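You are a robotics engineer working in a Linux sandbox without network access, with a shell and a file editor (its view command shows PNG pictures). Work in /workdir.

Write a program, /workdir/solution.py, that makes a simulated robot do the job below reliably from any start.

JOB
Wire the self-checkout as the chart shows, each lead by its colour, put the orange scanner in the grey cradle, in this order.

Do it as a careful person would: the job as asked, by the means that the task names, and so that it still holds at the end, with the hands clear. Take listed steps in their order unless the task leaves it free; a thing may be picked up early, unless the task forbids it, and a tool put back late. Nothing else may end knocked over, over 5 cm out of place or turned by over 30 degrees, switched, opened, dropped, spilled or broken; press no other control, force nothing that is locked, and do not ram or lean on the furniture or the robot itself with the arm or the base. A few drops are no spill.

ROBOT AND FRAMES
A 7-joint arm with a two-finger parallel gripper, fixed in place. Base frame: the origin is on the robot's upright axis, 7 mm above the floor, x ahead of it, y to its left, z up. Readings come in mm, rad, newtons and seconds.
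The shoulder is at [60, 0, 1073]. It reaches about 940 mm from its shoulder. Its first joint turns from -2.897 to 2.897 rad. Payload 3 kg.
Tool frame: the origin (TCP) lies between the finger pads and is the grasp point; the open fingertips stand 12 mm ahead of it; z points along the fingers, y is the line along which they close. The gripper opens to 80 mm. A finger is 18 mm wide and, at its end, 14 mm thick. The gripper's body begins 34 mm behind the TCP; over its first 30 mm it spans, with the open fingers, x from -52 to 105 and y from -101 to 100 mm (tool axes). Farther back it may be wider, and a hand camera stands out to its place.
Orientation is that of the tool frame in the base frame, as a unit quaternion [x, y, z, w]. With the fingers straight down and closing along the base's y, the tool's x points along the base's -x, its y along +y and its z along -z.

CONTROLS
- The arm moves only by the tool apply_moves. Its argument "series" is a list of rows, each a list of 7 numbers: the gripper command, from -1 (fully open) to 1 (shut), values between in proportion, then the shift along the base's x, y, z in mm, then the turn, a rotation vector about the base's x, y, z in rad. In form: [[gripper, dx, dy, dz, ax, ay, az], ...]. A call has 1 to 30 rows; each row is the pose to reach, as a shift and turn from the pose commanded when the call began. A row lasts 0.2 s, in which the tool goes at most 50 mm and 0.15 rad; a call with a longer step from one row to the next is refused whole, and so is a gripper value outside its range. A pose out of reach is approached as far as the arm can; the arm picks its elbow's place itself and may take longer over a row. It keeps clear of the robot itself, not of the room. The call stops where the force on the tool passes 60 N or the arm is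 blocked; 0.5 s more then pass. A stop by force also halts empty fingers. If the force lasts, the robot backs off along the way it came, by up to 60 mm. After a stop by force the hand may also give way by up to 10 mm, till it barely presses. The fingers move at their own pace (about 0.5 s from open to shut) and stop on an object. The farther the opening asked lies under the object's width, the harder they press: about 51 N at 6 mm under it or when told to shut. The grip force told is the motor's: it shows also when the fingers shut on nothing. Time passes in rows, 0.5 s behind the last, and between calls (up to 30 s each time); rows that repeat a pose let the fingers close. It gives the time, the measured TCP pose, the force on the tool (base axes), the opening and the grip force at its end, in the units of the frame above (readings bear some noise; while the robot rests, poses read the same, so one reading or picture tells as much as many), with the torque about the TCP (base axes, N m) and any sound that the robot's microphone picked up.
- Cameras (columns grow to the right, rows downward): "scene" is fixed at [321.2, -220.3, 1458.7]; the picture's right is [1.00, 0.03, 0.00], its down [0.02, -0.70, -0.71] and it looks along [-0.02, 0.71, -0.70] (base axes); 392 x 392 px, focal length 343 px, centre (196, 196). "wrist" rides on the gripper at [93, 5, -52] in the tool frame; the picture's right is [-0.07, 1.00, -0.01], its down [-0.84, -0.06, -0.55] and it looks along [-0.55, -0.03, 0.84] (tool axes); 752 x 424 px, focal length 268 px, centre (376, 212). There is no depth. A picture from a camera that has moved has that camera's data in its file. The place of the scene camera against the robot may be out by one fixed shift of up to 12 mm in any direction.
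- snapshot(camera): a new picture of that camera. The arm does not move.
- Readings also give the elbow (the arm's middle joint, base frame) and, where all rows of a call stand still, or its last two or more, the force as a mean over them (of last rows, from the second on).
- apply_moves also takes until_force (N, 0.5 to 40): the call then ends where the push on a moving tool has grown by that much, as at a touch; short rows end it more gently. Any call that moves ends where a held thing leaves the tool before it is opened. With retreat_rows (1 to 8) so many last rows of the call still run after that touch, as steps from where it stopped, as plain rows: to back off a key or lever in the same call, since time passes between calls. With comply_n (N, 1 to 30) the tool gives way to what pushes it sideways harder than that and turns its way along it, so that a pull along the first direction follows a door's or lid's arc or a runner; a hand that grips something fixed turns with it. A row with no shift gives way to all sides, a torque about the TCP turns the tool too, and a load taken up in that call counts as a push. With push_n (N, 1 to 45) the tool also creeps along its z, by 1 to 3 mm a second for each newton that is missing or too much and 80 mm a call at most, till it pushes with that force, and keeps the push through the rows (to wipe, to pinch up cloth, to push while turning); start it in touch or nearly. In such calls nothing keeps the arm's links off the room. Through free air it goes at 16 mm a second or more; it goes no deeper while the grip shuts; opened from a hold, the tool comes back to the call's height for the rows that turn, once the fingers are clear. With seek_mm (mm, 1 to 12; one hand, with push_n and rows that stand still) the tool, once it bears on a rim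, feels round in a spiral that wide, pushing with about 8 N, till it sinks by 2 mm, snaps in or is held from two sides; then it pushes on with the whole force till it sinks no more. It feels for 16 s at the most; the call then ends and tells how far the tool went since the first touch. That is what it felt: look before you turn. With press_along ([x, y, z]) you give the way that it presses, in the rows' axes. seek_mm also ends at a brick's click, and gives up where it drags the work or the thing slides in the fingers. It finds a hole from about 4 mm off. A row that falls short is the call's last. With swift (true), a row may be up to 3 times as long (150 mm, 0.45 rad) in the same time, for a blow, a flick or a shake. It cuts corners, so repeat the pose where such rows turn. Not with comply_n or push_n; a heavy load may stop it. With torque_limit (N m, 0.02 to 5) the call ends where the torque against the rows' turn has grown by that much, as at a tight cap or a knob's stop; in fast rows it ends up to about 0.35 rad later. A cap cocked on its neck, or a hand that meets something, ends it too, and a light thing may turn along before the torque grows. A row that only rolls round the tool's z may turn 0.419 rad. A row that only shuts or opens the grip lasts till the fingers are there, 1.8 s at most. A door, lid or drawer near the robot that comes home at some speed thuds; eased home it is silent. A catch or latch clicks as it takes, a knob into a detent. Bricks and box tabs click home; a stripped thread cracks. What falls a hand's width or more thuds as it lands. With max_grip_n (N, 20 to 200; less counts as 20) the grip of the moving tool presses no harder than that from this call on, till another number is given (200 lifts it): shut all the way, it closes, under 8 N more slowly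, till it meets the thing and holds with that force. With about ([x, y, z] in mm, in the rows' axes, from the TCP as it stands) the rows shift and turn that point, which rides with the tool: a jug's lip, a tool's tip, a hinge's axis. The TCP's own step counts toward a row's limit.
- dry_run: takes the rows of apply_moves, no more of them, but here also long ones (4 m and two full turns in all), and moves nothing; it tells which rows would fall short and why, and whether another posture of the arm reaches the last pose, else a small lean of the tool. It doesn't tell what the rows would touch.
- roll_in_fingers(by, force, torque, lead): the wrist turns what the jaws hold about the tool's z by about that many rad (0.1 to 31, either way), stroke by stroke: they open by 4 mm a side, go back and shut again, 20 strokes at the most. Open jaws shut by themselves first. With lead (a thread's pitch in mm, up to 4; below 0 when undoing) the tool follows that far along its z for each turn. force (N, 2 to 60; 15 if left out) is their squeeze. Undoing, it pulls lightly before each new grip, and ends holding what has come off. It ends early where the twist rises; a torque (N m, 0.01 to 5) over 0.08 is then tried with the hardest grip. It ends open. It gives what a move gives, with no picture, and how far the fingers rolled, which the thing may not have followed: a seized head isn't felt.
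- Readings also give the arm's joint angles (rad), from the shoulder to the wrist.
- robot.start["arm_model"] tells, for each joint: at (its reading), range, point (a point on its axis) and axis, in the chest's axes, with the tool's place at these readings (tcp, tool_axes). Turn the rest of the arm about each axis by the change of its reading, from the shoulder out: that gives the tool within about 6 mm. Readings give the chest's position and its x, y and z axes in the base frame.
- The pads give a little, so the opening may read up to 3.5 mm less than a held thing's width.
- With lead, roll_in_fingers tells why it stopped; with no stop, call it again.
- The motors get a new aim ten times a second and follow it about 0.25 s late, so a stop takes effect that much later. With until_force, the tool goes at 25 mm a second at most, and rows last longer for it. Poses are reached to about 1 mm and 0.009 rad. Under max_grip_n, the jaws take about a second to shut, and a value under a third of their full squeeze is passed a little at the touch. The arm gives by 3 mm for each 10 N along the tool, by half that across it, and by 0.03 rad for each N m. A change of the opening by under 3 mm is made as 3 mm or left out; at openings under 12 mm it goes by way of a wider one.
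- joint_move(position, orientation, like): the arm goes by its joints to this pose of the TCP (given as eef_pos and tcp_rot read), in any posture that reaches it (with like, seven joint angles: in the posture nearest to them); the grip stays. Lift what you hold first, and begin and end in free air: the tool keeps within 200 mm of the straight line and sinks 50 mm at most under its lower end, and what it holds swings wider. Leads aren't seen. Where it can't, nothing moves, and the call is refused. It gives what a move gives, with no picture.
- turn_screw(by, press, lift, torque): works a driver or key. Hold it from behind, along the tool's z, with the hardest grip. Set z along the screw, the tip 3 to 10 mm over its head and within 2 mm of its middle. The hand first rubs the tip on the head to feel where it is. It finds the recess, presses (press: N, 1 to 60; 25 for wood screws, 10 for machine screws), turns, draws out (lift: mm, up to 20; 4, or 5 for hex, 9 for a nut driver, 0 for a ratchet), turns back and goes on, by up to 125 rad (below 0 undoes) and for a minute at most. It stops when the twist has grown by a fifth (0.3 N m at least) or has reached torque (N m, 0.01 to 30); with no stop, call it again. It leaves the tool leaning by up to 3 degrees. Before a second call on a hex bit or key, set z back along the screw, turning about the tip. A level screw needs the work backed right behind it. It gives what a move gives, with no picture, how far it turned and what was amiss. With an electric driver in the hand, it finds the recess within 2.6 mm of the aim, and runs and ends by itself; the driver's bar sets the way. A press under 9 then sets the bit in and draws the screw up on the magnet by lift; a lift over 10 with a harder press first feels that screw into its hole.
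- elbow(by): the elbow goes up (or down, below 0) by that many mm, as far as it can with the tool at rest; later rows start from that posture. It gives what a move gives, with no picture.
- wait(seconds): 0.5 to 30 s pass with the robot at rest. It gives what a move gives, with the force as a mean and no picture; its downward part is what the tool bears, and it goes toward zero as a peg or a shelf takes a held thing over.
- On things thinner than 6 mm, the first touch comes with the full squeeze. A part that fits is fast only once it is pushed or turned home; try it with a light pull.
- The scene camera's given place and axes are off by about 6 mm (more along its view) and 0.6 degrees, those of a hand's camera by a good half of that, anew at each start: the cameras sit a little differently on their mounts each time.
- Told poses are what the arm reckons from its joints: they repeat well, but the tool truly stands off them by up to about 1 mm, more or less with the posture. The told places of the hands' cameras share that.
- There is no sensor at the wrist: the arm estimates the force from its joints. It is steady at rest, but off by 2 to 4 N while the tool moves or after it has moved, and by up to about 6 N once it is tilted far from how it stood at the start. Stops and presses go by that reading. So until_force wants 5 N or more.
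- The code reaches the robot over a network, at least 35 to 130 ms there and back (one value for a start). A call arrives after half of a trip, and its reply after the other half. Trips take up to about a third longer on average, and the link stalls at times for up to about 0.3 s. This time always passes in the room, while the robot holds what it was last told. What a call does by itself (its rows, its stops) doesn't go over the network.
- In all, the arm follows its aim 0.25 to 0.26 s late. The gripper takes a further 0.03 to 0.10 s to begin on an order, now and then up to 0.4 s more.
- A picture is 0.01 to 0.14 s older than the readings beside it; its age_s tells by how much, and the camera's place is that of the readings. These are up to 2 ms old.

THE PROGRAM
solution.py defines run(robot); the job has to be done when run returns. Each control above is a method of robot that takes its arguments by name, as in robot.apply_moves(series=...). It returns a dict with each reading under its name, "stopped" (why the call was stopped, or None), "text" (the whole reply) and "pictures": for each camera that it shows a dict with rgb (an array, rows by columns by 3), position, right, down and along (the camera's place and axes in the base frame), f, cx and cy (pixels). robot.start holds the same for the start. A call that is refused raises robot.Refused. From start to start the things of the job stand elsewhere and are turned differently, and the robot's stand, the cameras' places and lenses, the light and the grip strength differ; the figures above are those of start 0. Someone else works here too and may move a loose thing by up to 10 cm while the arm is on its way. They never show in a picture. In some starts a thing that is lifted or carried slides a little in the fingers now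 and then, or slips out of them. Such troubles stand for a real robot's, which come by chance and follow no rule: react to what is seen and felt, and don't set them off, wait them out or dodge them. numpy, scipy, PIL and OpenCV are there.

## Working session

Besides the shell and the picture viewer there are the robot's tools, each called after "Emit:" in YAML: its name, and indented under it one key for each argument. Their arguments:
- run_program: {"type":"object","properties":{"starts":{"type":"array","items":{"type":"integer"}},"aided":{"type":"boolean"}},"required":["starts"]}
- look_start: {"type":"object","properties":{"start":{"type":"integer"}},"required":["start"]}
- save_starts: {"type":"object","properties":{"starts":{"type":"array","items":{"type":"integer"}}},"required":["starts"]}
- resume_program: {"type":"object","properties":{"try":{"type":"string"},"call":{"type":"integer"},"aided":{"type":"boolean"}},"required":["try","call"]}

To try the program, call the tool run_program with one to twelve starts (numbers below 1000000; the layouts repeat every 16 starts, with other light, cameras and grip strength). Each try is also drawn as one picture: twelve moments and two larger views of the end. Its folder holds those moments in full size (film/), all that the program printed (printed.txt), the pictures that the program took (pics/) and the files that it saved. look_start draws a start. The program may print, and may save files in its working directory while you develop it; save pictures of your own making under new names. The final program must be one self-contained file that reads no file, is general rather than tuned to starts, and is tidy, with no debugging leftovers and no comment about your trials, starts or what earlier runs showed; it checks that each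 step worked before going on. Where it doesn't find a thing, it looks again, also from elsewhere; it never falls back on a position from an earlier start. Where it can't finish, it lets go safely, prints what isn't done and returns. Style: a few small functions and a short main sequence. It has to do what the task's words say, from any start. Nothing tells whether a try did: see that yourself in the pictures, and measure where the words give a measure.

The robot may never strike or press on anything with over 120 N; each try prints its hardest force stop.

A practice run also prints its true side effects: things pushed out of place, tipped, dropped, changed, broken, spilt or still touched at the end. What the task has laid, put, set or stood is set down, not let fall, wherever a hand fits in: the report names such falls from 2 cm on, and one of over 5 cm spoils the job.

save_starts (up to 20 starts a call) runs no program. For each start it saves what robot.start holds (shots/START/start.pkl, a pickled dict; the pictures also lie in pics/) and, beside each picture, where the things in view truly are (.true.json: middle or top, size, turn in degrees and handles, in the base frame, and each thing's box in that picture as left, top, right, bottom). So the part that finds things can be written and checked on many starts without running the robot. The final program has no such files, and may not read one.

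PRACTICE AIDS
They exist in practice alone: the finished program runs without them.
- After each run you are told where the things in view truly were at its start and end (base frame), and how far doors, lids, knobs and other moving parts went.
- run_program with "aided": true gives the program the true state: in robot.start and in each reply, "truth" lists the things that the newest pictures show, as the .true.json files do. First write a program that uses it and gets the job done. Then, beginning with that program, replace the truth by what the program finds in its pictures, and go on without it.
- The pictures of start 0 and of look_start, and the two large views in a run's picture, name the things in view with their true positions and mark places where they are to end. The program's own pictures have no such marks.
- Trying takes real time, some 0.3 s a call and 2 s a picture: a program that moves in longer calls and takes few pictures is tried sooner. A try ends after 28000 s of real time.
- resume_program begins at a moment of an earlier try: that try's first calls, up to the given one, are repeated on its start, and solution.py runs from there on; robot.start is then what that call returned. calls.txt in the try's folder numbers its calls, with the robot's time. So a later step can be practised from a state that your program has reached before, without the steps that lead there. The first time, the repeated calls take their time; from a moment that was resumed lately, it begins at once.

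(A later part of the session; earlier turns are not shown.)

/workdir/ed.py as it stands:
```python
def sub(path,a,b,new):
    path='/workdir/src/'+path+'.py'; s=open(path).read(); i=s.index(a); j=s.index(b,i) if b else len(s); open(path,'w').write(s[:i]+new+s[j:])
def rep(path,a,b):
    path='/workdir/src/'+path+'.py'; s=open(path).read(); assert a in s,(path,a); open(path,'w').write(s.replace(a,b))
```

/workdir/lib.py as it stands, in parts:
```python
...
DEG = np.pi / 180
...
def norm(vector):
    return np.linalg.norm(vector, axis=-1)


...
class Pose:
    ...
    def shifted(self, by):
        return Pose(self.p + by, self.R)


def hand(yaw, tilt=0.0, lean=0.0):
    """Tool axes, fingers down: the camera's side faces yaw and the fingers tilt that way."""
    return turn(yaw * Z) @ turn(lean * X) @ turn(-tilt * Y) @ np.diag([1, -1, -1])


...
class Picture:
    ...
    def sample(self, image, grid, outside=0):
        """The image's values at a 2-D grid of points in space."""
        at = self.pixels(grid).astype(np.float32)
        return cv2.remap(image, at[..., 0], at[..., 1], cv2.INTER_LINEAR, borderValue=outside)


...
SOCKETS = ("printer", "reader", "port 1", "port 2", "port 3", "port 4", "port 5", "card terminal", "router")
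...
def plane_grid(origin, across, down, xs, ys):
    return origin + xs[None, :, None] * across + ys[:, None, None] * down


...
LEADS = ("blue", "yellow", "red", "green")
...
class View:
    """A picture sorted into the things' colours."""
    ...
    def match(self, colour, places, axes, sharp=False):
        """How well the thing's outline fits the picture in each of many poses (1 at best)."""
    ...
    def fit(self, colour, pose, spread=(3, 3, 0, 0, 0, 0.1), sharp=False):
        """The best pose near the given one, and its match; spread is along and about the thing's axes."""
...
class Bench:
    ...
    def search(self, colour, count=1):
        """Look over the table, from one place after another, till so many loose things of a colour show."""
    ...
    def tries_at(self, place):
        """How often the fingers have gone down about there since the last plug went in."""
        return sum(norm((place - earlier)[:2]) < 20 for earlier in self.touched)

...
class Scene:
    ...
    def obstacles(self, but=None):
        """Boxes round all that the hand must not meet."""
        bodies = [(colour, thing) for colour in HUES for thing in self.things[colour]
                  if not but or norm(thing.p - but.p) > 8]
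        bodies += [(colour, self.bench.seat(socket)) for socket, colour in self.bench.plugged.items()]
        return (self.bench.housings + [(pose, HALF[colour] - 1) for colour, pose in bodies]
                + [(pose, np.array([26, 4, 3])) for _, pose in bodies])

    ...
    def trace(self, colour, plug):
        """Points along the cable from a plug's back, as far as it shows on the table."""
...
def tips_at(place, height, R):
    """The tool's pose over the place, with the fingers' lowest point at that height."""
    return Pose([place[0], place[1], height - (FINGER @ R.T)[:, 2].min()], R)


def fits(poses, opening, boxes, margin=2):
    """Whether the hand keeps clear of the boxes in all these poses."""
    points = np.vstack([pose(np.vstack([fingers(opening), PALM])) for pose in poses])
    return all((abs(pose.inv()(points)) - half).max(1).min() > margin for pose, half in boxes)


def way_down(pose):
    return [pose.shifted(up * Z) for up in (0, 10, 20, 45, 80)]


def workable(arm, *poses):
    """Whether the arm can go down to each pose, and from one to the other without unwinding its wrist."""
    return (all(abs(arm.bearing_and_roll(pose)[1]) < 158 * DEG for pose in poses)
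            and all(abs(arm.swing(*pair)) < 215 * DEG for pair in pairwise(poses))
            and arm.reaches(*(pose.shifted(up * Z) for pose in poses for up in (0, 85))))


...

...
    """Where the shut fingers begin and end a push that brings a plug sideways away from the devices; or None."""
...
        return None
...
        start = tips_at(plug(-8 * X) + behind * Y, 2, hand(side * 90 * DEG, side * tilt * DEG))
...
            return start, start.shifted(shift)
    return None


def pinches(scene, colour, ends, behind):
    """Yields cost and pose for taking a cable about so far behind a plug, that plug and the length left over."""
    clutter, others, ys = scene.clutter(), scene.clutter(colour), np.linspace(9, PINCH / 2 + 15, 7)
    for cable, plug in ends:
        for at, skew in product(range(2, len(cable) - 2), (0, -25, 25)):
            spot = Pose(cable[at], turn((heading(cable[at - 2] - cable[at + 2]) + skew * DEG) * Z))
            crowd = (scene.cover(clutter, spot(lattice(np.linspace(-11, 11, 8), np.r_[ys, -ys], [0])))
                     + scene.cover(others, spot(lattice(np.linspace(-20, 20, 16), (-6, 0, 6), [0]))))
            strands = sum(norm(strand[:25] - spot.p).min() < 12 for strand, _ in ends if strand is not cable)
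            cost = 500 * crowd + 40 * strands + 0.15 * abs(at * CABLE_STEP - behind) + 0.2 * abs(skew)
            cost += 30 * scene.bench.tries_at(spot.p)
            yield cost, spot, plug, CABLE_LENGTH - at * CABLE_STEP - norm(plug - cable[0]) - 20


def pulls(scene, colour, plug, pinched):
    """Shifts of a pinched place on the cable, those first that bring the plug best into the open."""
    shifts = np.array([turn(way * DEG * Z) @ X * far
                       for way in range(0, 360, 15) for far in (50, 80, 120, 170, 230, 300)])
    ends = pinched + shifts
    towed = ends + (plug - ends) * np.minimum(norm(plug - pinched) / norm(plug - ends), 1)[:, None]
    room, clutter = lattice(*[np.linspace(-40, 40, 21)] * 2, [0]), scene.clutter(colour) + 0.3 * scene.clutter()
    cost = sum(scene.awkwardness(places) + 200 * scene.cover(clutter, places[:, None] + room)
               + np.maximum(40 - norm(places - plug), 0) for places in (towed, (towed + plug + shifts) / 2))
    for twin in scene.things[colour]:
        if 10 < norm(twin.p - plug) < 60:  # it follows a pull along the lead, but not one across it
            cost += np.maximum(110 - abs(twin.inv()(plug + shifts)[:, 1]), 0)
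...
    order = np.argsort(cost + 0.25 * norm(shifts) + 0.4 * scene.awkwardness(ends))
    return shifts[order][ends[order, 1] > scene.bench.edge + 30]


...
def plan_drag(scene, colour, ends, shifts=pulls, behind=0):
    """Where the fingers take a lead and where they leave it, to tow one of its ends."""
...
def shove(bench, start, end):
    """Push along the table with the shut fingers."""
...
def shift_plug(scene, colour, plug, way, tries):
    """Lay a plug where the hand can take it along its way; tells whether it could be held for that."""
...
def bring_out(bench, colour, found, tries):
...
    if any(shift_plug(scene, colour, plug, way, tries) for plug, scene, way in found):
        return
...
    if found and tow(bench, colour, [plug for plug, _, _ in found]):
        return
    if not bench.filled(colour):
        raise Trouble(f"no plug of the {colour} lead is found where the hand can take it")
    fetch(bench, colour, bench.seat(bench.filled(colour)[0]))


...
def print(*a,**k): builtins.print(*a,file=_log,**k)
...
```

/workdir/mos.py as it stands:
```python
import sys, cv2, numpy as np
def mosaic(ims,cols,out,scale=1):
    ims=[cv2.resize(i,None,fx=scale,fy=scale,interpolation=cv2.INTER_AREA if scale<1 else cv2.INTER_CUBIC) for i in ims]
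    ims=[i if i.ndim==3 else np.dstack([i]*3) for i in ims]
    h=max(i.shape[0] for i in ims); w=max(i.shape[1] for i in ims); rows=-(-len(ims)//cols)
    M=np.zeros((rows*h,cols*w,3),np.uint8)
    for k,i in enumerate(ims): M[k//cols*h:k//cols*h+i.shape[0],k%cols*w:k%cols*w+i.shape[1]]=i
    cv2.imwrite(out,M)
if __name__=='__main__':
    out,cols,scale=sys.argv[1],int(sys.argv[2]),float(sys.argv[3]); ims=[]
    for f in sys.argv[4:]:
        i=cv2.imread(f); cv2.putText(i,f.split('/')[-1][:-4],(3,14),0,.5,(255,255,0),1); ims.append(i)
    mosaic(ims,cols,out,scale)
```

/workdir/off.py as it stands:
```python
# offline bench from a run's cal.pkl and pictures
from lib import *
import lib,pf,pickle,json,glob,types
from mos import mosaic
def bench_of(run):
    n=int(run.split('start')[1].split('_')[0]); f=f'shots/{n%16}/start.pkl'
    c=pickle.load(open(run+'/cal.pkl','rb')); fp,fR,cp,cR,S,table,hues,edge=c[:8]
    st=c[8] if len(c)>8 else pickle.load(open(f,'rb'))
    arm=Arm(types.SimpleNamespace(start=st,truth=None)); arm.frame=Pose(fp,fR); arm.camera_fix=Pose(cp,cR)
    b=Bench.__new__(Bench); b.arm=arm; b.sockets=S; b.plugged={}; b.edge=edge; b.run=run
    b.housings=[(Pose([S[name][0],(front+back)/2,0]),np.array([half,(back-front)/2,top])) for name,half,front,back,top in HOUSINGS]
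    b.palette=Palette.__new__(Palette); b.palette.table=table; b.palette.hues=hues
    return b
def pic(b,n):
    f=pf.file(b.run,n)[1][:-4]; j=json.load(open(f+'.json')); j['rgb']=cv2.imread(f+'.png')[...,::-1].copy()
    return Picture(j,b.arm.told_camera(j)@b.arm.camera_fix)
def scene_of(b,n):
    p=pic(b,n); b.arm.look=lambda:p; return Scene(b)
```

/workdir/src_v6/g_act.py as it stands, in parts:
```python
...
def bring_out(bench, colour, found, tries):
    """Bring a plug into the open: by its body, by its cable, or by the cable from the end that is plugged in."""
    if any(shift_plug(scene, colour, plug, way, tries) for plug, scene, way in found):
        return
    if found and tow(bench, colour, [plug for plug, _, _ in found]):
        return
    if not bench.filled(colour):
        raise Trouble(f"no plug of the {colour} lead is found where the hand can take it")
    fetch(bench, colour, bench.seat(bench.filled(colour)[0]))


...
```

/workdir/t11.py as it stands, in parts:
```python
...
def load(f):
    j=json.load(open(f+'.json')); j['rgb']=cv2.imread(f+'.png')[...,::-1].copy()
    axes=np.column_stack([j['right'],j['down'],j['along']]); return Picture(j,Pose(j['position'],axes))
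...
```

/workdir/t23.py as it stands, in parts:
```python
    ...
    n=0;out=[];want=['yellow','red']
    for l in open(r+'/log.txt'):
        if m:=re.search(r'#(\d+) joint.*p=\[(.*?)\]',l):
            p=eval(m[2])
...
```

```bash
cd /workdir && rm -f resume.txt && python3 - <<'E'
from ed import *
rep('f_plan','''    order = np.argsort(cost + 0.25''','''    for other in (thing for lead in LEADS if lead != colour for thing in scene.things[lead]):
        cost += 0.5 * np.maximum(110 - norm(ends - other.p), 0)
    order = np.argsort(cost + 0.25''')
sub('f_plan','def plan_nudge(scene, colour, plug):','def pinches(scene, colour, ends, behind):','''def plan_nudge(scene, plug):
    """Where the shut fingers begin and end a push that brings a plug sideways away from the devices; or None."""
    bench, boxes, shift = scene.bench, scene.obstacles(), (-140 - plug.p[1]) * Y
    if shift[1] > -25 or abs(plug.R[1, 0]) > 0.7:
        return None
    for tilt, behind, side in product((0, 15, 25), range(18, 36, 2), (1, -1)):
        start = tips_at(plug(-8 * X) + behind * Y, 2, hand(side * 90 * DEG, side * tilt * DEG))
        if (not bench.tries_at(start.p) and fits(way_down(start), 0, boxes, 3)
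                and workable(bench.arm, start, start.shifted(shift))):
            print("NUDGE", plug.p, shift, "tilt", tilt, side, behind)  # DEV
            return start, start.shifted(shift)
    return None


''')
rep('g_act','''    """Bring a plug into the open: by its body, by its cable, or by the cable from the end that is plugged in."""
    if any(shift_plug(scene, colour, plug, way, tries) for plug, scene, way in found):
        return
''','''    """Bring a plug into the open: in the fingers, by a push, by its cable, or by the cable from the plugged-in end."""
    if any(shift_plug(scene, colour, plug, way, tries) for plug, scene, way in found):
        return
    for plug, scene, _ in found:
        if nudge := plan_nudge(scene, plug):
            return shove(bench, *nudge)
''')
E
./mk; sed -i 's/|SHOVE|/|SHOVE|NUDGE|REPRESS|/' st; cat > t31.py <<'E'
from off import *
import re,builtins
ims=[]
for r in sorted(glob.glob('runs/08[67]_*')):
    b=bench_of(r); b.touched=[]; n=0; nxt=[]; sock=None
    for l in open(r+'/log.txt'):
        m=re.match(r' +#(\d+)',l); n=int(m[1]) if m else n
        m=re.match(r'NEXT (\w+) \[(.*?)\] \S+ (.*) t ',l)
        if m: nxt.append((n,m[1],np.array(m[2].split(),float)))
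        if l.startswith('HOLD'): nxt=[]; col=l.split()[1]
        m=re.search(r'p=\[(.*?)\].*snap',l)
        if m and 'apply' in l:
            p=eval(m[1]); b.plugged[min(b.sockets,key=lambda s:abs(b.sockets[s][0]-p[0]))]=col
        if l.startswith('DRAG') and nxt:
            c=nxt[0][1]; found=[]; nudge=None
            for k,_,p in nxt:
                s=scene_of(b,k); t=[t for t in s.things[c] if norm(t.p-p)<25]
                if t: found.append(t[0]); nudge=nudge or plan_nudge(s,t[0])
            s=scene_of(b,n); i=s.picture.sample(s.picture.rgb,plane_grid(0,X,Y,np.arange(-520,50,1.5)+470*(p[0]>0),np.arange(25,-335,-1.5)))[...,::-1].copy()
            px=lambda q:(int((q[0]+520-470*(p[0]>0))/1.5),int((25-q[1])/1.5))
            o=[np.array(x.split(),float) for x in re.findall(r'\[(.*?)\]',l)]
            cv2.arrowedLine(i,px(o[0]),px(o[0]+o[1]),(0,0,0),1)
            try:
                a,e=nudge or plan_drag(s,c,[(s.trace(c,t),t.p) for t in found]); cv2.arrowedLine(i,px(a.p),px(e.p),(255,0,255) if nudge else (255,255,255),2)
            except NoRoom: pass
            cv2.putText(i,f'{r[-3:]}:{n}',(3,i.shape[0]-5),0,.5,(255,255,255),2); ims.append(i); nxt=[]
mosaic(ims,5,'v/a.png',1)
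E
time python3 t31.py
```

```text
  scene y(-131,-87,31/91) y(-166,-20,30/87)
  scene b(3,-185,-168/93) b(15,-239,-168/90) y(-131,-87,30/85) y(-166,-20,31/83) r(97,-185,164/90) r(111,-138,175/90) g(-367,-181,-21/91) g(-324,-242,-4/89)
DRAG yellow 24 slack 362 [-299.  -80.] [  44. -164.] tilt 28
  scene b(98,-114,174/89) y(-106,-130,-7/83) y(-131,-111,11/72)
NUDGE [-131.2  -111.36    6.  ] [ -0.   -28.64  -0.  ] tilt 0 -1 24
  scene b(98,-114,174/87) y(-106,-130,-7/87) y(-131,-111,10/71) r(100,-205,174/47)
  scene b(167,-180,138/86) b(99,-114,174/84) y(-105,-130,-8/76) y(-130,-111,10/60) r(181,-264,-133/91) r(99,-210,-175/86) g(-323,-237,-19/90) g(-394,-178,-19/90)
  scene y(-190,-145,34/92) y(-190,-108,50/85) g(-391,-177,-27/64)
  scene y(-189,-145,34/88) y(-190,-107,49/85) g(-392,-178,-19/88)
  scene b(167,-180,138/87) b(98,-113,173/85) y(-188,-144,33/79) y(-189,-107,47/76) r(181,-264,-132/92) r(100,-209,-174/86) g(-393,-178,-21/92) g(-302,-246,-13/78)
DRAG yellow 6 slack 450 [-238. -180.] [104. -60.] tilt 0
  scene b(138,-67,-172/93) b(133,-136,104/80) y(-123,-85,-17/96)
NUDGE [-122.55  -85.05    6.  ] [ -0.   -54.95  -0.  ] tilt 0 -1 22
  scene b(133,-136,111/92) b(138,-67,-172/85) y(-122,-85,-18/88) r(50,-215,173/96) r(105,-269,-137/92) g(-342,-264,12/96) g(-350,-188,-15/95)
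  scene b(138,-67,-171/92) b(131,-134,103/62) y(-126,-80,-16/95)
NUDGE [-126.38  -79.88    6.  ] [ -0.   -60.12  -0.  ] tilt 0 -1 22
  scene b(133,-136,110/92) b(138,-67,-171/85) y(-125,-80,-18/88) r(50,-215,172/95) r(105,-269,-137/92) g(-342,-264,11/95) g(-350,-188,-15/95)
  scene y(-190,-80,20/86)
  scene b(132,-136,109/92) b(138,-66,-172/84) y(-189,-80,20/79) r(50,-214,172/95) r(104,-269,-136/92) g(-343,-263,12/96) g(-350,-188,-15/96)
DRAG yellow 4 slack 466 [-231.  -95.] [ -0. -80.] tilt 0
  scene b(105,-140,131/97) b(132,-66,175/94)
NUDGE [132.42 -65.68   7.  ] [ -0.   -74.32  -0.  ] tilt 0 1 22
  scene b(133,-66,175/90) b(105,-140,131/89) o(499,-231,180/73)
  scene y(-140,-123,34/96) y(-184,-72,11/94)
NUDGE [-184.39  -71.72    6.  ] [ -0.   -68.28  -0.  ] tilt 15 1 24
  scene b(171,-52,159/78) b(191,-76,167/71) y(-138,-124,33/89) y(-183,-73,10/87) r(71,-208,-177/90) r(93,-184,-156/85) g(-366,-241,-3/88) g(-427,-197,-22/86)
  scene y(-166,-110,13/95) y(-139,-123,34/93)
NUDGE [-165.88 -110.44    6.  ] [ -0.   -29.56  -0.  ] tilt 0 -1 24
  scene y(-166,-110,13/94) y(-139,-123,34/92) r(70,-207,-174/85) r(91,-183,-156/73)
  scene b(171,-52,158/78) b(191,-76,167/71) y(-165,-111,14/83) y(-138,-123,32/79) r(71,-208,-178/90) r(93,-184,-156/85) g(-365,-241,-4/88) g(-425,-197,-20/84)
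  scene y(-165,-78,-22/95) g(-361,-153,-47/89)
NUDGE [-164.98  -78.09    6.  ] [ -0.   -61.91  -0.  ] tilt 15 1 22
  scene b(-2,-175,-173/93) b(7,-230,-171/92) y(-164,-78,-22/88) r(37,-273,166/96) r(31,-203,180/94) g(-362,-152,-49/78)
  scene g(-358,-136,-33/92) g(-358,-160,-14/90)
  scene g(-358,-136,-33/88) g(-358,-160,-13/87)
  scene g(-358,-136,-33/81) g(-358,-160,-13/79)
DRAG green 31 slack 281 [-569. -166.] [164.  44.] tilt 0
  scene b(155,-18,166/88) y(-128,-149,-7/95) y(-102,-45,-40/89)
  scene b(164,-100,147/88) b(155,-19,164/79) y(-127,-149,-6/84) y(-102,-45,-39/83) r(134,-216,-170/94) r(190,-256,-175/93) g(-322,-251,-7/93) g(-345,-181,-33/88)
DRAG yellow 42 slack 208 [-367.  -49.] [ -60. -222.] tilt 15
  scene b(165,-99,145/94) b(156,-18,166/87)
  scene b(164,-98,147/86) b(155,-18,167/83) o(497,-230,-180/57)
DRAG blue 31 slack 282 [377. -70.] [  44. -164.] tilt 15
  scene b(88,-40,122/88)
  scene b(226,-180,82/86) b(88,-39,121/82)
DRAG blue 2 slack 475 [106. -69.] [ 85. -85.] tilt 15
  scene b(123,-111,-146/94) b(102,-65,-143/92)
NUDGE [101.59 -64.64   7.  ] [ -0.   -75.36  -0.  ] tilt 15 1 24
  scene b(101,-65,-143/85) b(121,-112,-147/84) o(494,-228,-0/84)
  scene y(-131,-93,-18/88) y(-109,-125,14/87) g(-346,-174,-2/92)
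NUDGE [-131.08  -92.58    6.  ] [ -0.   -47.42  -0.  ] tilt 0 -1 22
  scene y(-108,-125,14/89) y(-131,-93,-19/89) g(-346,-174,-2/94)
  scene b(257,-45,-90/86) b(226,-106,-143/84) y(-130,-93,-19/81) y(-108,-125,14/80) r(175,-262,-151/90) r(184,-170,167/87) g(-326,-265,-8/91) g(-347,-173,-1/91)
  scene y(-131,-93,-9/90) g(-346,-174,-1/91)
NUDGE [-130.71  -92.97    6.  ] [ -0.   -47.03  -0.  ] tilt 0 -1 22
  scene b(258,-45,-90/86) b(226,-106,-143/84) y(-130,-93,-10/80) r(175,-262,-151/90) r(185,-170,167/88) g(-346,-173,-0/93) g(-326,-265,-8/91)
  scene b(2,-111,-179/94) b(46,-74,-177/93) y(-156,-149,1/95) y(-179,-74,10/92) g(-330,-181,-9/87)
NUDGE [-178.95  -74.23    6.  ] [ -0.   -65.77  -0.  ] tilt 15 1 24
  scene b(2,-111,-179/87) b(46,-74,-176/85) y(-156,-149,1/85) y(-179,-74,10/84) r(91,-188,177/91) r(89,-222,156/89) g(-331,-181,-10/90) g(-341,-261,4/87)
  scene b(2,-112,180/93) b(46,-75,-177/90) y(-189,-128,1/95) y(-174,-152,11/94) g(-331,-182,-6/91)
  scene b(2,-112,179/90) b(45,-74,-176/88) y(-174,-152,12/94) y(-189,-128,1/93) g(-330,-182,-6/94)
  scene b(2,-111,-179/86) b(46,-74,-177/83) y(-188,-127,0/85) y(-173,-151,12/83) r(92,-188,177/91) r(90,-222,156/89) g(-331,-182,-5/92) g(-340,-261,4/88)
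DRAG yellow 2 slack 474 [-225. -127.] [ 120. -120.] tilt 0
  scene b(3,-112,180/95) b(47,-74,-177/94)
NUDGE [ 46.51 -74.46   7.  ] [ -0.   -65.54  -0.  ] tilt 15 1 20
  scene b(46,-75,-177/89) b(2,-111,-179/89) g(-330,-181,-7/88)
  scene b(106,-109,-175/94) b(178,-22,179/89)
  scene b(105,-109,-175/88) b(177,-21,180/83) o(495,-227,-180/87)
DRAG blue 23 slack 337 [338. -69.] [  -0. -170.] tilt 15
  scene g(-328,-173,5/97) g(-351,-147,-6/94)
  scene g(-328,-173,4/98) g(-351,-147,-6/97)
  scene g(-328,-172,5/91) g(-351,-146,-6/88)
DRAG green 2 slack 473 [-387. -142.] [  60. -104.] tilt 0
  scene y(-251,-72,-6/94) y(-163,-104,45/85)
NUDGE [-250.57  -71.92    6.  ] [ -0.   -68.08  -0.  ] tilt 15 1 22
  scene b(123,-162,-123/89) b(123,-52,-127/84) y(-250,-72,-8/83) y(-163,-104,43/75) g(-260,-255,18/97) g(-230,-198,-8/94)
  scene y(-251,-71,-1/95) y(-163,-104,46/82)
NUDGE [-251.2   -70.95    6.  ] [ -0.   -69.05  -0.  ] tilt 15 1 20
  scene b(123,-162,-123/89) b(123,-51,-127/84) y(-250,-70,-1/85) y(-163,-103,42/76) g(-260,-254,17/96) g(-230,-198,-8/94)
  scene y(-291,-96,13/98)
NUDGE [-291.08  -96.22    6.  ] [ -0.   -43.78  -0.  ] tilt 0 -1 24
  scene b(124,-52,-126/85) y(-290,-95,11/84) g(-256,-260,38/95) g(-243,-202,10/93)
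  scene b(124,-52,-128/91) b(123,-162,-124/89)
  scene b(123,-162,-123/85) b(123,-51,-129/83) g(-160,-221,-19/88) g(-249,-264,46/81)
DRAG blue 36 slack 248 [358. -49.] [  44. -164.] tilt 15
  scene b(126,-21,-173/86) b(163,-66,166/78) y(-156,-109,16/95) y(-118,-69,-11/92) g(-340,-166,1/86)
NUDGE [-118.24  -69.33    6.  ] [ -0.   -70.67  -0.  ] tilt 15 1 22
  scene b(163,-65,167/84) b(127,-20,-172/81) y(-118,-69,-13/84) y(-156,-108,17/83) r(77,-236,-166/91) r(84,-208,-150/89) g(-340,-165,1/86) g(-314,-234,-12/85)
  scene b(163,-66,166/92) r(78,-236,-166/97) r(84,-208,-151/96)
  scene b(163,-66,165/92) r(84,-208,-151/94) r(77,-236,-167/93)
  scene b(163,-66,166/87) b(126,-21,-173/86) r(78,-236,-167/91) r(84,-208,-150/89) g(-327,-151,-0/80) g(-243,-238,9/79) o(496,-230,0/48)
DRAG red 2 slack 474 [ 116. -191.] [-104.   60.] tilt 0
  scene b(128,-22,180/91)
  scene b(128,-22,180/86) g(-243,-238,9/76) o(495,-230,-0/68)
DRAG blue 32 slack 313 [321. -51.] [  44. -164.] tilt 15
  scene b(24,-79,-152/93) b(35,-46,-141/92) y(-93,-135,42/97) y(-58,-46,41/90) r(171,-169,161/97)
NUDGE [-57.5  -45.67   6.  ] [ -0.   -94.33  -0.  ] tilt 25 1 30
  scene b(24,-78,-153/79) b(36,-45,-142/79) y(-92,-134,42/85) y(-57,-45,41/85) r(112,-205,128/90) r(171,-168,162/89) g(-317,-192,11/85) g(-391,-273,21/84)
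  scene b(36,-46,-140/91) b(24,-78,-150/89)
  scene b(24,-78,-152/82) b(36,-46,-141/82) g(-317,-192,9/83)
DRAG blue 37 slack 240 [281. -55.] [  44. -164.] tilt 15
  scene b(122,-121,164/97) b(108,-72,173/93)
NUDGE [107.67 -71.99   7.  ] [ -0.   -68.01  -0.  ] tilt 15 1 22
  scene b(107,-72,172/88) b(121,-121,164/88) o(496,-230,-0/62)
  scene y(-187,-57,27/90) y(-113,-20,1/90)
NUDGE [-187.2   -56.93    6.  ] [ -0.   -83.07  -0.  ] tilt 15 1 30
  scene b(179,-25,169/79) y(-187,-57,29/93) y(-113,-20,2/92)
  scene b(180,-24,169/86) b(213,-55,159/85) y(-112,-19,3/86) y(-186,-57,28/86) r(187,-247,117/91) r(159,-176,153/89) g(-317,-238,-1/97) g(-365,-162,-22/97)
  scene b(178,-24,172/70) y(-191,-123,33/97) y(-115,-20,6/91)
  scene b(180,-24,168/86) b(213,-55,159/86) y(-192,-123,32/89) y(-115,-20,8/87) r(186,-247,117/92) r(159,-176,153/90) g(-317,-238,-1/96) g(-365,-162,-23/95)
DRAG yellow 40 slack 226 [-391.  -55.] [-115. -199.] tilt 15
  scene b(127,-103,-167/96) b(213,-43,-144/94)
  scene b(128,-103,-168/91) b(214,-42,-145/89) o(498,-216,-180/86)
DRAG blue 24 slack 328 [377. -33.] [ -60. -222.] tilt 15
real	0m40.060s
user	0m39.081s
sys	0m0.480s
```

View /workdir/v/a.png

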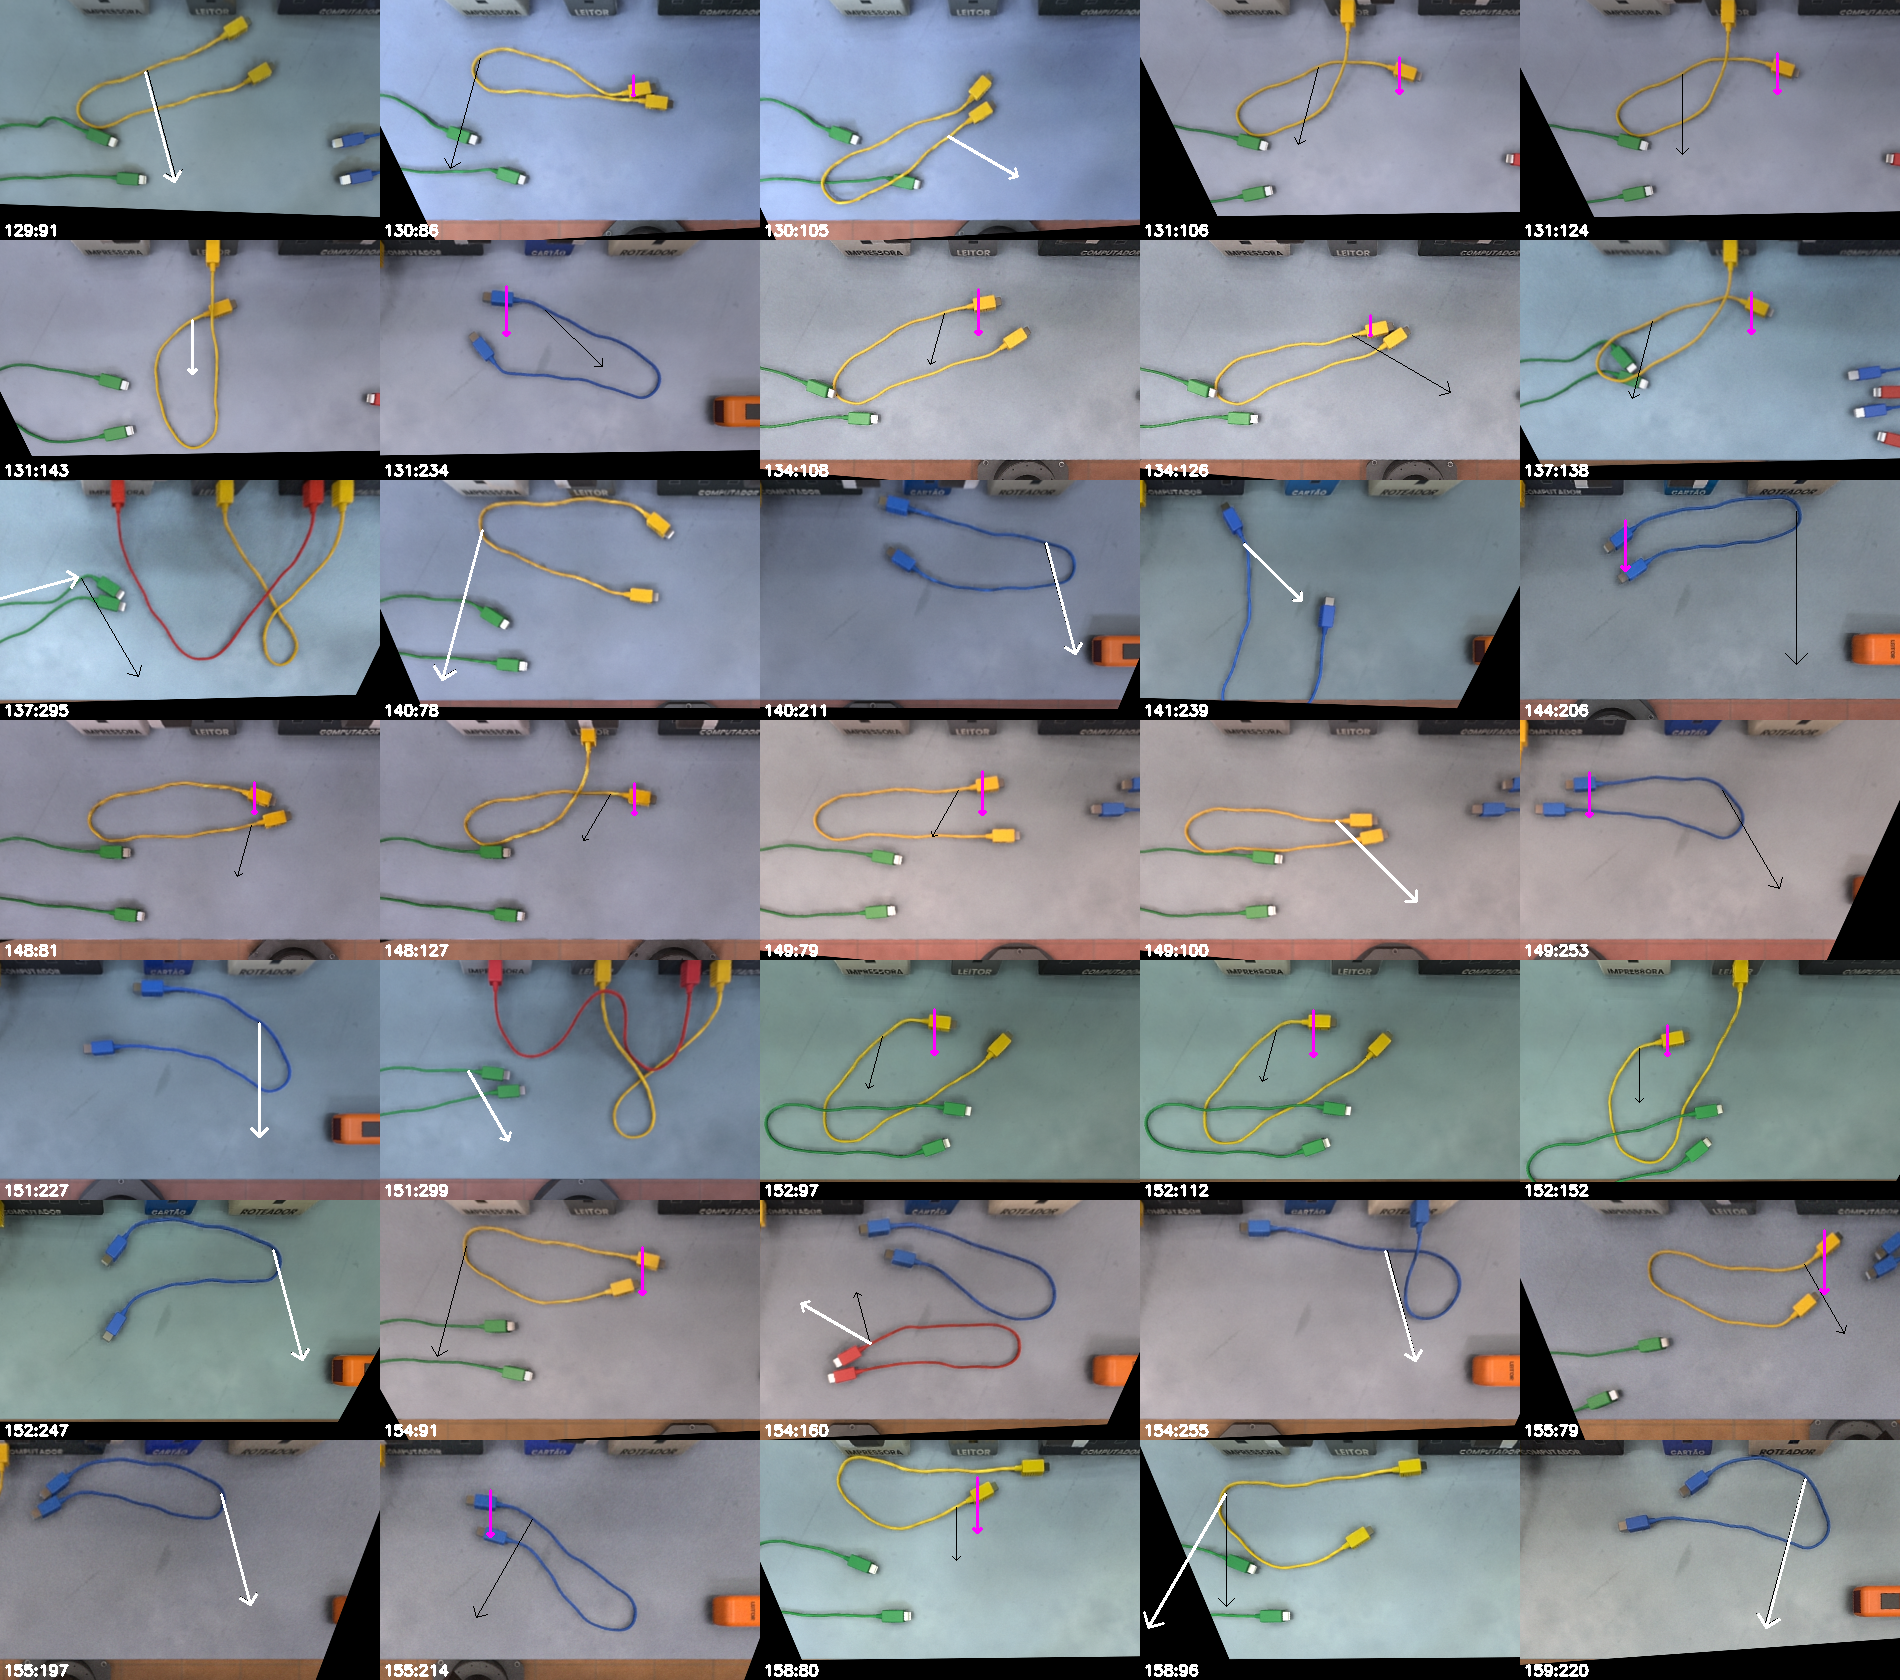

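```bash
cd /workdir && python3 - <<'E'
from ed import *
rep('f_plan','''    for other in (thing for lead in LEADS if lead != colour for thing in scene.things[lead]):
        cost += 0.5 * np.maximum(110 - norm(ends - other.p), 0)
''','')
rep('f_plan','product((0, 15, 25), range(18','product((0, 15), range(18')
E
./mk; cat > t32.py <<'E'
from off import *
import re
rows=[]
for r in sorted(glob.glob('runs/0[5-8]*')):
    try: L=open(r+'/log.txt').read()
    except: continue
    if '~check' not in L: continue
    try: b=bench_of(r)
    except: continue
    n=0
    for l in L.split('\n'):
        m=re.match(r' +#(\d+)',l); n=int(m[1]) if m else n
        m=re.match(r'  ~check (.*?)\[(.*?)\] (\w+) .*score (\S+) true-off \[(.*?)\] dyaw (\S+)',l)
        if m:
            try: v=View(pic(b,n),b.palette)
            except Exception as e: continue
            seat=b.seat(m[1]); s,sc=v.fit(m[3],seat,(3,1,0,0,0,0.03)); s2,_=v.fit(m[3],seat,(3,1,0,0,0,0.06),True)
            rows.append((r[5:],m[1],m[3],(s.p-seat.p)[1],(s2.p-seat.p)[1],sc,eval(m[5])[0],float(m[6]),n))
pickle.dump(rows,open('chk.pkl','wb'))
A=np.array([x[3:8] for x in rows]); print(len(A))
for s in SOCKETS:
    k=[i for i,x in enumerate(rows) if x[1]==s and abs(x[6])<10]
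    if k: print(s,len(k),'vis',np.percentile(A[k,0],[0,5,50,95]).round(1),'sharp',np.percentile(A[k,1],[0,5,50,95]).round(1),'true',np.percentile(A[k,3],[0,5,50,95]).round(1))
for x in sorted(rows,key=lambda x:min(x[3]-1,x[6]))[:16]: print(x[:3],np.round(x[3:8],1))
E
time python3 t32.py
```

```text
217
printer 27 vis [0.4 1.  1.8 2.7] sharp [-0.   0.6  1.3  2.2] true [-1.8 -1.1  0.1  0.9]
reader 27 vis [-0.1  1.6  3.3  4.7] sharp [-0.8  0.4  1.3  1.7] true [-1.9 -1.1  0.   0.8]
port 1 27 vis [-0.6  0.3  1.9  3. ] sharp [-0.9 -0.1  1.2  2. ] true [-1.6 -1.3 -0.1  0.6]
port 2 27 vis [-0.8 -0.5  1.3  8.8] sharp [-0.1 -0.   1.2  1.8] true [-1.4 -1.2  0.   0.9]
port 4 27 vis [0.3 0.5 2.1 7.3] sharp [0.1 0.3 1.3 1.9] true [-1.  -0.9 -0.1  0.9]
port 5 27 vis [-2.1 -0.3  1.5  2.9] sharp [-1.2 -0.4  1.2  1.8] true [-2.9 -1.7  0.2  3.5]
card terminal 27 vis [0.5 0.9 1.7 2.9] sharp [-0.1  0.4  1.4  2.3] true [-2.  -1.8 -0.1  0.8]
router 27 vis [0.  0.4 1.2 1.9] sharp [0.  0.1 1.3 2. ] true [-1.6 -1.5 -0.2  3.4]
('052_start131', 'reader', 'yellow') [   0.    -0.2   -0.5  -76.4 -101. ]
('087_start155', 'port 5', 'blue') [-2.1 -1.2  0.8 -2.9  1. ]
('087_start151', 'port 5', 'blue') [-0.3  0.8  0.7 -2.1  1. ]
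('086_start140', 'card terminal', 'green') [ 1.1  0.8  0.9 -2.   1. ]
('087_start151', 'card terminal', 'green') [ 1.2  0.5  0.9 -2.   0. ]
('052_start134', 'reader', 'yellow') [-0.1 -0.8  0.9 -1.9  1. ]
('052_start118', 'port 2', 'yellow') [-0.8 -0.1  0.6  0.5 -4. ]
('086_start130', 'printer', 'red') [ 1.   0.5  0.9 -1.8 -0. ]
('052_start137', 'port 1', 'red') [ 0.9 -0.1  0.9 -1.6 -2. ]
('057_start134', 'router', 'blue') [ 1.1  1.4  0.9 -1.6 -0. ]
('052_start118', 'port 1', 'red') [-0.6 -0.9  0.7 -0.9  5. ]
('057_start131', 'port 2', 'yellow') [-0.5 -0.1  0.7 -1.4 -2. ]
('087_start151', 'router', 'blue') [ 1.4  1.4  0.9 -1.5 -1. ]
('086_start130', 'port 2', 'yellow') [-0.4  0.2  0.7 -0.6 -4. ]
('052_start134', 'router', 'blue') [ 1.4  1.6  0.9 -1.4 -0. ]
('087_start151', 'port 1', 'red') [ 1.4  0.9  0.7 -1.4  0. ]
real	1m33.083s
user	1m8.500s
sys	0m0.810s
```

```bash
cd /workdir && grep -n -E "^(NEXT|PUSH|ROCK|FAST|DRAG|Trying)|~check" runs/087_start155/log.txt | tail -24 | cut -c1-150; n=$(grep -n -E "^PUSH" runs/087_start155/log.txt | sed -n 5p | cut -d: -f1); sed -n "$((n-9)),$((n+14))p" runs/087_start155/log.txt | cut -c1-150; grep -B3 -m1 "~check" runs/087_start155/log.txt | cut -c1-80
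```

```text
182:NEXT red [ 111.9  -204.61    6.  ] 128 printer t 281.0
210:PUSH [-0.01  0.06  0.66] 1
220:NEXT red [  56.81 -151.81    6.  ] 7 port 1 t 365.8
241:PUSH [-0.21 -0.08  0.18] 1
251:NEXT blue [ 35.7  -45.14   7.  ] -141 port 5 t 409.5
255:DRAG blue 37 slack 240 [281. -55.] [  44. -164.] tilt 15
273:NEXT blue [107.54 -71.64   7.  ] 173 port 5 t 448.8
277:DRAG blue 8 slack 434 [179. -94.] [ -85. -147.] tilt 15
295:NEXT blue [ 114.28 -127.27    7.  ] 150 port 5 t 490.6
315:PUSH [ 0.06 -3.05 -0.39] 1
325:NEXT blue [ -62.32 -209.1     7.  ] -136 router t 528.1
347:PUSH [ 0.21 -0.19  0.48] 1
357:NEXT green [-390.91 -272.88    6.  ] 20 card terminal t 584.6
384:PUSH [0.12 0.43 0.08] 1
394:NEXT green [ -52.47 -156.99    6.  ] 169 port 4 t 677.9
416:PUSH [-0.33  0.2   0.39] 1
422:  ~check reader[0.3 3.5 0. ] yellow at [-200.1, -15.9, 29.9] pitch 0.0 score 0.82 true-off [-0.7, 0.5, 0.1] dyaw 0 tilt 90 h 13
423:  ~check printer[-0.2  1.8  0. ] red at [-345.4, -16.0, 29.8] pitch 0.0 score 0.93 true-off [-0.9, 0.4, 0.2] dyaw 1 tilt 90 h 12
426:  ~check port 2[-0.5  8.   0. ] yellow at [-40.0, -16.1, 30.1] pitch 0.0 score 0.81 true-off [-0.3, 0.6, -1.1] dyaw 0 tilt 91 h 13
427:  ~check port 1[-0.3  2.1  0. ] red at [-80.1, -16.0, 30.0] pitch 0.0 score 0.67 true-off [-1.0, 1.6, -0.0] dyaw -1 tilt 90 h 12
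428:  ~check port 5[ 0.6 -2.1  0. ] blue at [80.0, -16.0, 30.0] pitch 0.0 score 0.76 true-off [-2.9, 0.2, -0.0] dyaw 1 tilt 90 h 15
429:  ~check port 4[0.3 7.9 0. ] green at [40.0, -16.0, 29.9] pitch 0.0 score 0.80 true-off [-0.2, 1.3, 0.1] dyaw 0 tilt 90 h 12
432:  ~check router[-0.2  1.4  0. ] blue at [345.3, -16.0, 29.8] pitch 0.0 score 0.93 true-off [-0.2, 1.3, 0.2] dyaw 0 tilt 90 h 14
433:  ~check card terminal[-0.4  1.6  0. ] green at [200.2, -16.0, 30.0] pitch 0.0 score 0.93 true-off [-0.7, 0.7, -0.0] dyaw 0 tilt 90 h 12
   #238 apply t=508.3 (11.5) p=[80.2, -59.4, 67.7] F=[0.6, -0.7, 1.3] r= w=16.3/26.8 {'until_force': 24} 13
   #239 snap wrist 
  ~expected blue at [80.2, -56.4, 60.1] pitch -0.1 score 0.86 true-off [-0.0, 0.3, -0.1] dyaw -0 tilt 90 h 14
  ~held blue at [80.4, -56.2, 60.4] pitch -0.3 score 0.85 true-off [-0.2, 0.4, -0.4] dyaw -0 tilt 90 h 14
   #240 apply t=510.1 (2.1) p=[79.9, -39.7, 51.8] F=[1.0, -0.8, 0.7] r= w=16.3/26.6 {} 2
   #241 apply t=511.5 (2.6) p=[79.2, -36.0, 37.6] F=[1.9, -1.4, 1.3] r= w=16.3/27.0 {'until_force': 8} 4
   #242 apply t=514.7 (5.0) p=[80.1, -22.1, 37.2] F=[0.7, 0.8, -0.3] r= w=16.3/26.8 {'until_force': 9} 12 heard: snap stopped in row 12: the force on 
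   #243 apply t=515.5 (0.6) p=[80.1, -22.1, 37.2] F=[0.7, 1.8, -1.7] r= w=16.3/27.1 {} 1
   #244 apply t=516.5 (0.7) p=[80.1, -22.1, 37.2] F=[0.8, 1.8, -1.6] r= w=16.3/26.5 {} 1
PUSH [ 0.06 -3.05 -0.39] 1
   #245 apply t=517.8 (0.9) p=[79.8, -23.2, 37.6] F=[1.4, -0.5, 0.1] r= w=22.4/0.0 {} 1
   #246 apply t=518.6 (0.4) p=[79.8, -23.2, 37.5] F=[1.5, -0.4, 0.0] r= w=22.4/0.0 {} 1
   #247 apply t=524.5 (2.9) p=[79.8, -24.4, 169.6] F=[1.6, 0.1, -0.4] r= w=22.4/0.0 {'until_force': 10} 7
   #248 joint t=526.3 (1.0) p=[-0.3, -147.5, 256.4] F=[1.5, -0.0, -0.9] r= w=22.4/0.0 {} 0
   #249 snap wrist 
  scene b(-62,-209,-136/89) g(-317,-192,10/84) g(-392,-273,21/45)
   #250 joint t=528.1 (0.9) p=[-62.5, -161.1, 136.1] F=[1.0, 1.0, 0.0] r= w=22.4/0.1 {} 0
   #251 snap wrist 
  scene b(-63,-210,-137/95) g(-317,-192,9/86)
NEXT blue [ -62.32 -209.1     7.  ] -136 router t 528.1
HOLD blue 0 -3 1.2 29.0 0 [] side -1 tilt 10
   #252 apply t=529.9 (1.0) p=[-62.4, -161.3, 136.0] F=[1.0, 0.9, -0.1] r= w=29.4/0.0 {} 1
   #253 joint t=534.1 (2.3) p=[-60.6, -208.2, 99.9] F=[0.8, 1.2, 0.2] r= w=29.4/0.1 {} 0
   #254 snap wrist 
   #323 apply t=714.5 (4.1) p=[39.5, -18.8, 170.0] F=[0.4, 0.3, -2.1] r= w=23.2/
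   #324 joint t=716.5 (1.4) p=[-270.2, -47.8, 125.6] F=[1.3, 0.5, 0.2] r= w=23.2
   #325 snap wrist 
  ~check reader[0.3 3.5 0. ] yellow at [-200.1, -15.9, 29.9] pitch 0.0 score 0.8
```

```bash
cd /workdir && python3 - <<'E'
import pickle,numpy as np,glob,re,collections
rows=pickle.load(open('chk.pkl','rb')); by=collections.defaultdict(list)
for x in rows: by[x[0]].append(x)
out=[]
for r,xs in by.items():
    ms=np.median([x[4] for x in xs]); mt=np.median([x[6] for x in xs])
    out+=[(round(x[4]-ms,1),round(x[6]-mt,1),r,x[1]) for x in xs]
print(sorted(out)[:14]); print(sorted(out,key=lambda x:x[1])[:8])
P=[]
for r in sorted(glob.glob('runs/0[5-8]*')):
    try: L=open(r+'/log.txt').read()
    except: continue
    P+=[(float(m[1].split()[1]),r[5:]) for m in re.finditer(r'PUSH \[(.*?)\] [1-9]',L)]
print(len(P),sorted(P)[:14])
E
```

```text
[(np.float64(-2.5), np.float64(-2.2), '087_start155', 'port 5'), (np.float64(-1.9), np.float64(-1.8), '052_start134', 'reader'), (np.float64(-1.7), np.float64(-1.6), '052_start118', 'port 1'), (np.float64(-1.6), np.float64(2.1), '087_start159', 'port 5'), (np.float64(-1.5), np.float64(-1.6), '052_start137', 'port 1'), (np.float64(-1.4), np.float64(-1.4), '087_start154', 'router'), (np.float64(-1.3), np.float64(-1.0), '052_start118', 'port 5'), (np.float64(-1.2), np.float64(-76.1), '052_start131', 'reader'), (np.float64(-1.2), np.float64(-1.3), '057_start131', 'port 2'), (np.float64(-1.2), np.float64(-0.8), '057_start128', 'router'), (np.float64(-1.1), np.float64(-0.9), '057_start137', 'printer'), (np.float64(-1.1), np.float64(-0.4), '057_start137', 'router'), (np.float64(-1.1), np.float64(-0.4), '087_start152', 'reader'), (np.float64(-1.1), np.float64(-0.4), '087_start159', 'port 2')]
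[(np.float64(-1.2), np.float64(-76.1), '052_start131', 'reader'), (np.float64(-2.5), np.float64(-2.2), '087_start155', 'port 5'), (np.float64(-1.9), np.float64(-1.8), '052_start134', 'reader'), (np.float64(-0.8), np.float64(-1.8), '086_start140', 'card terminal'), (np.float64(-1.7), np.float64(-1.6), '052_start118', 'port 1'), (np.float64(-1.5), np.float64(-1.6), '052_start137', 'port 1'), (np.float64(0.3), np.float64(-1.5), '057_start134', 'router'), (np.float64(-1.4), np.float64(-1.4), '087_start154', 'router')]
213 [(-3.05, '087_start155'), (-2.13, '087_start154'), (-2.03, '086_start144'), (-1.78, '087_start151'), (-1.6, '086_start140'), (-1.56, '057_start131'), (-1.47, '086_start130'), (-1.46, '086_start131'), (-1.4, '052_start118'), (-1.34, '052_start95'), (-1.27, '052_start131'), (-1.26, '086_start131'), (-1.25, '052_start131'), (-1.22, '086_start134')]
```

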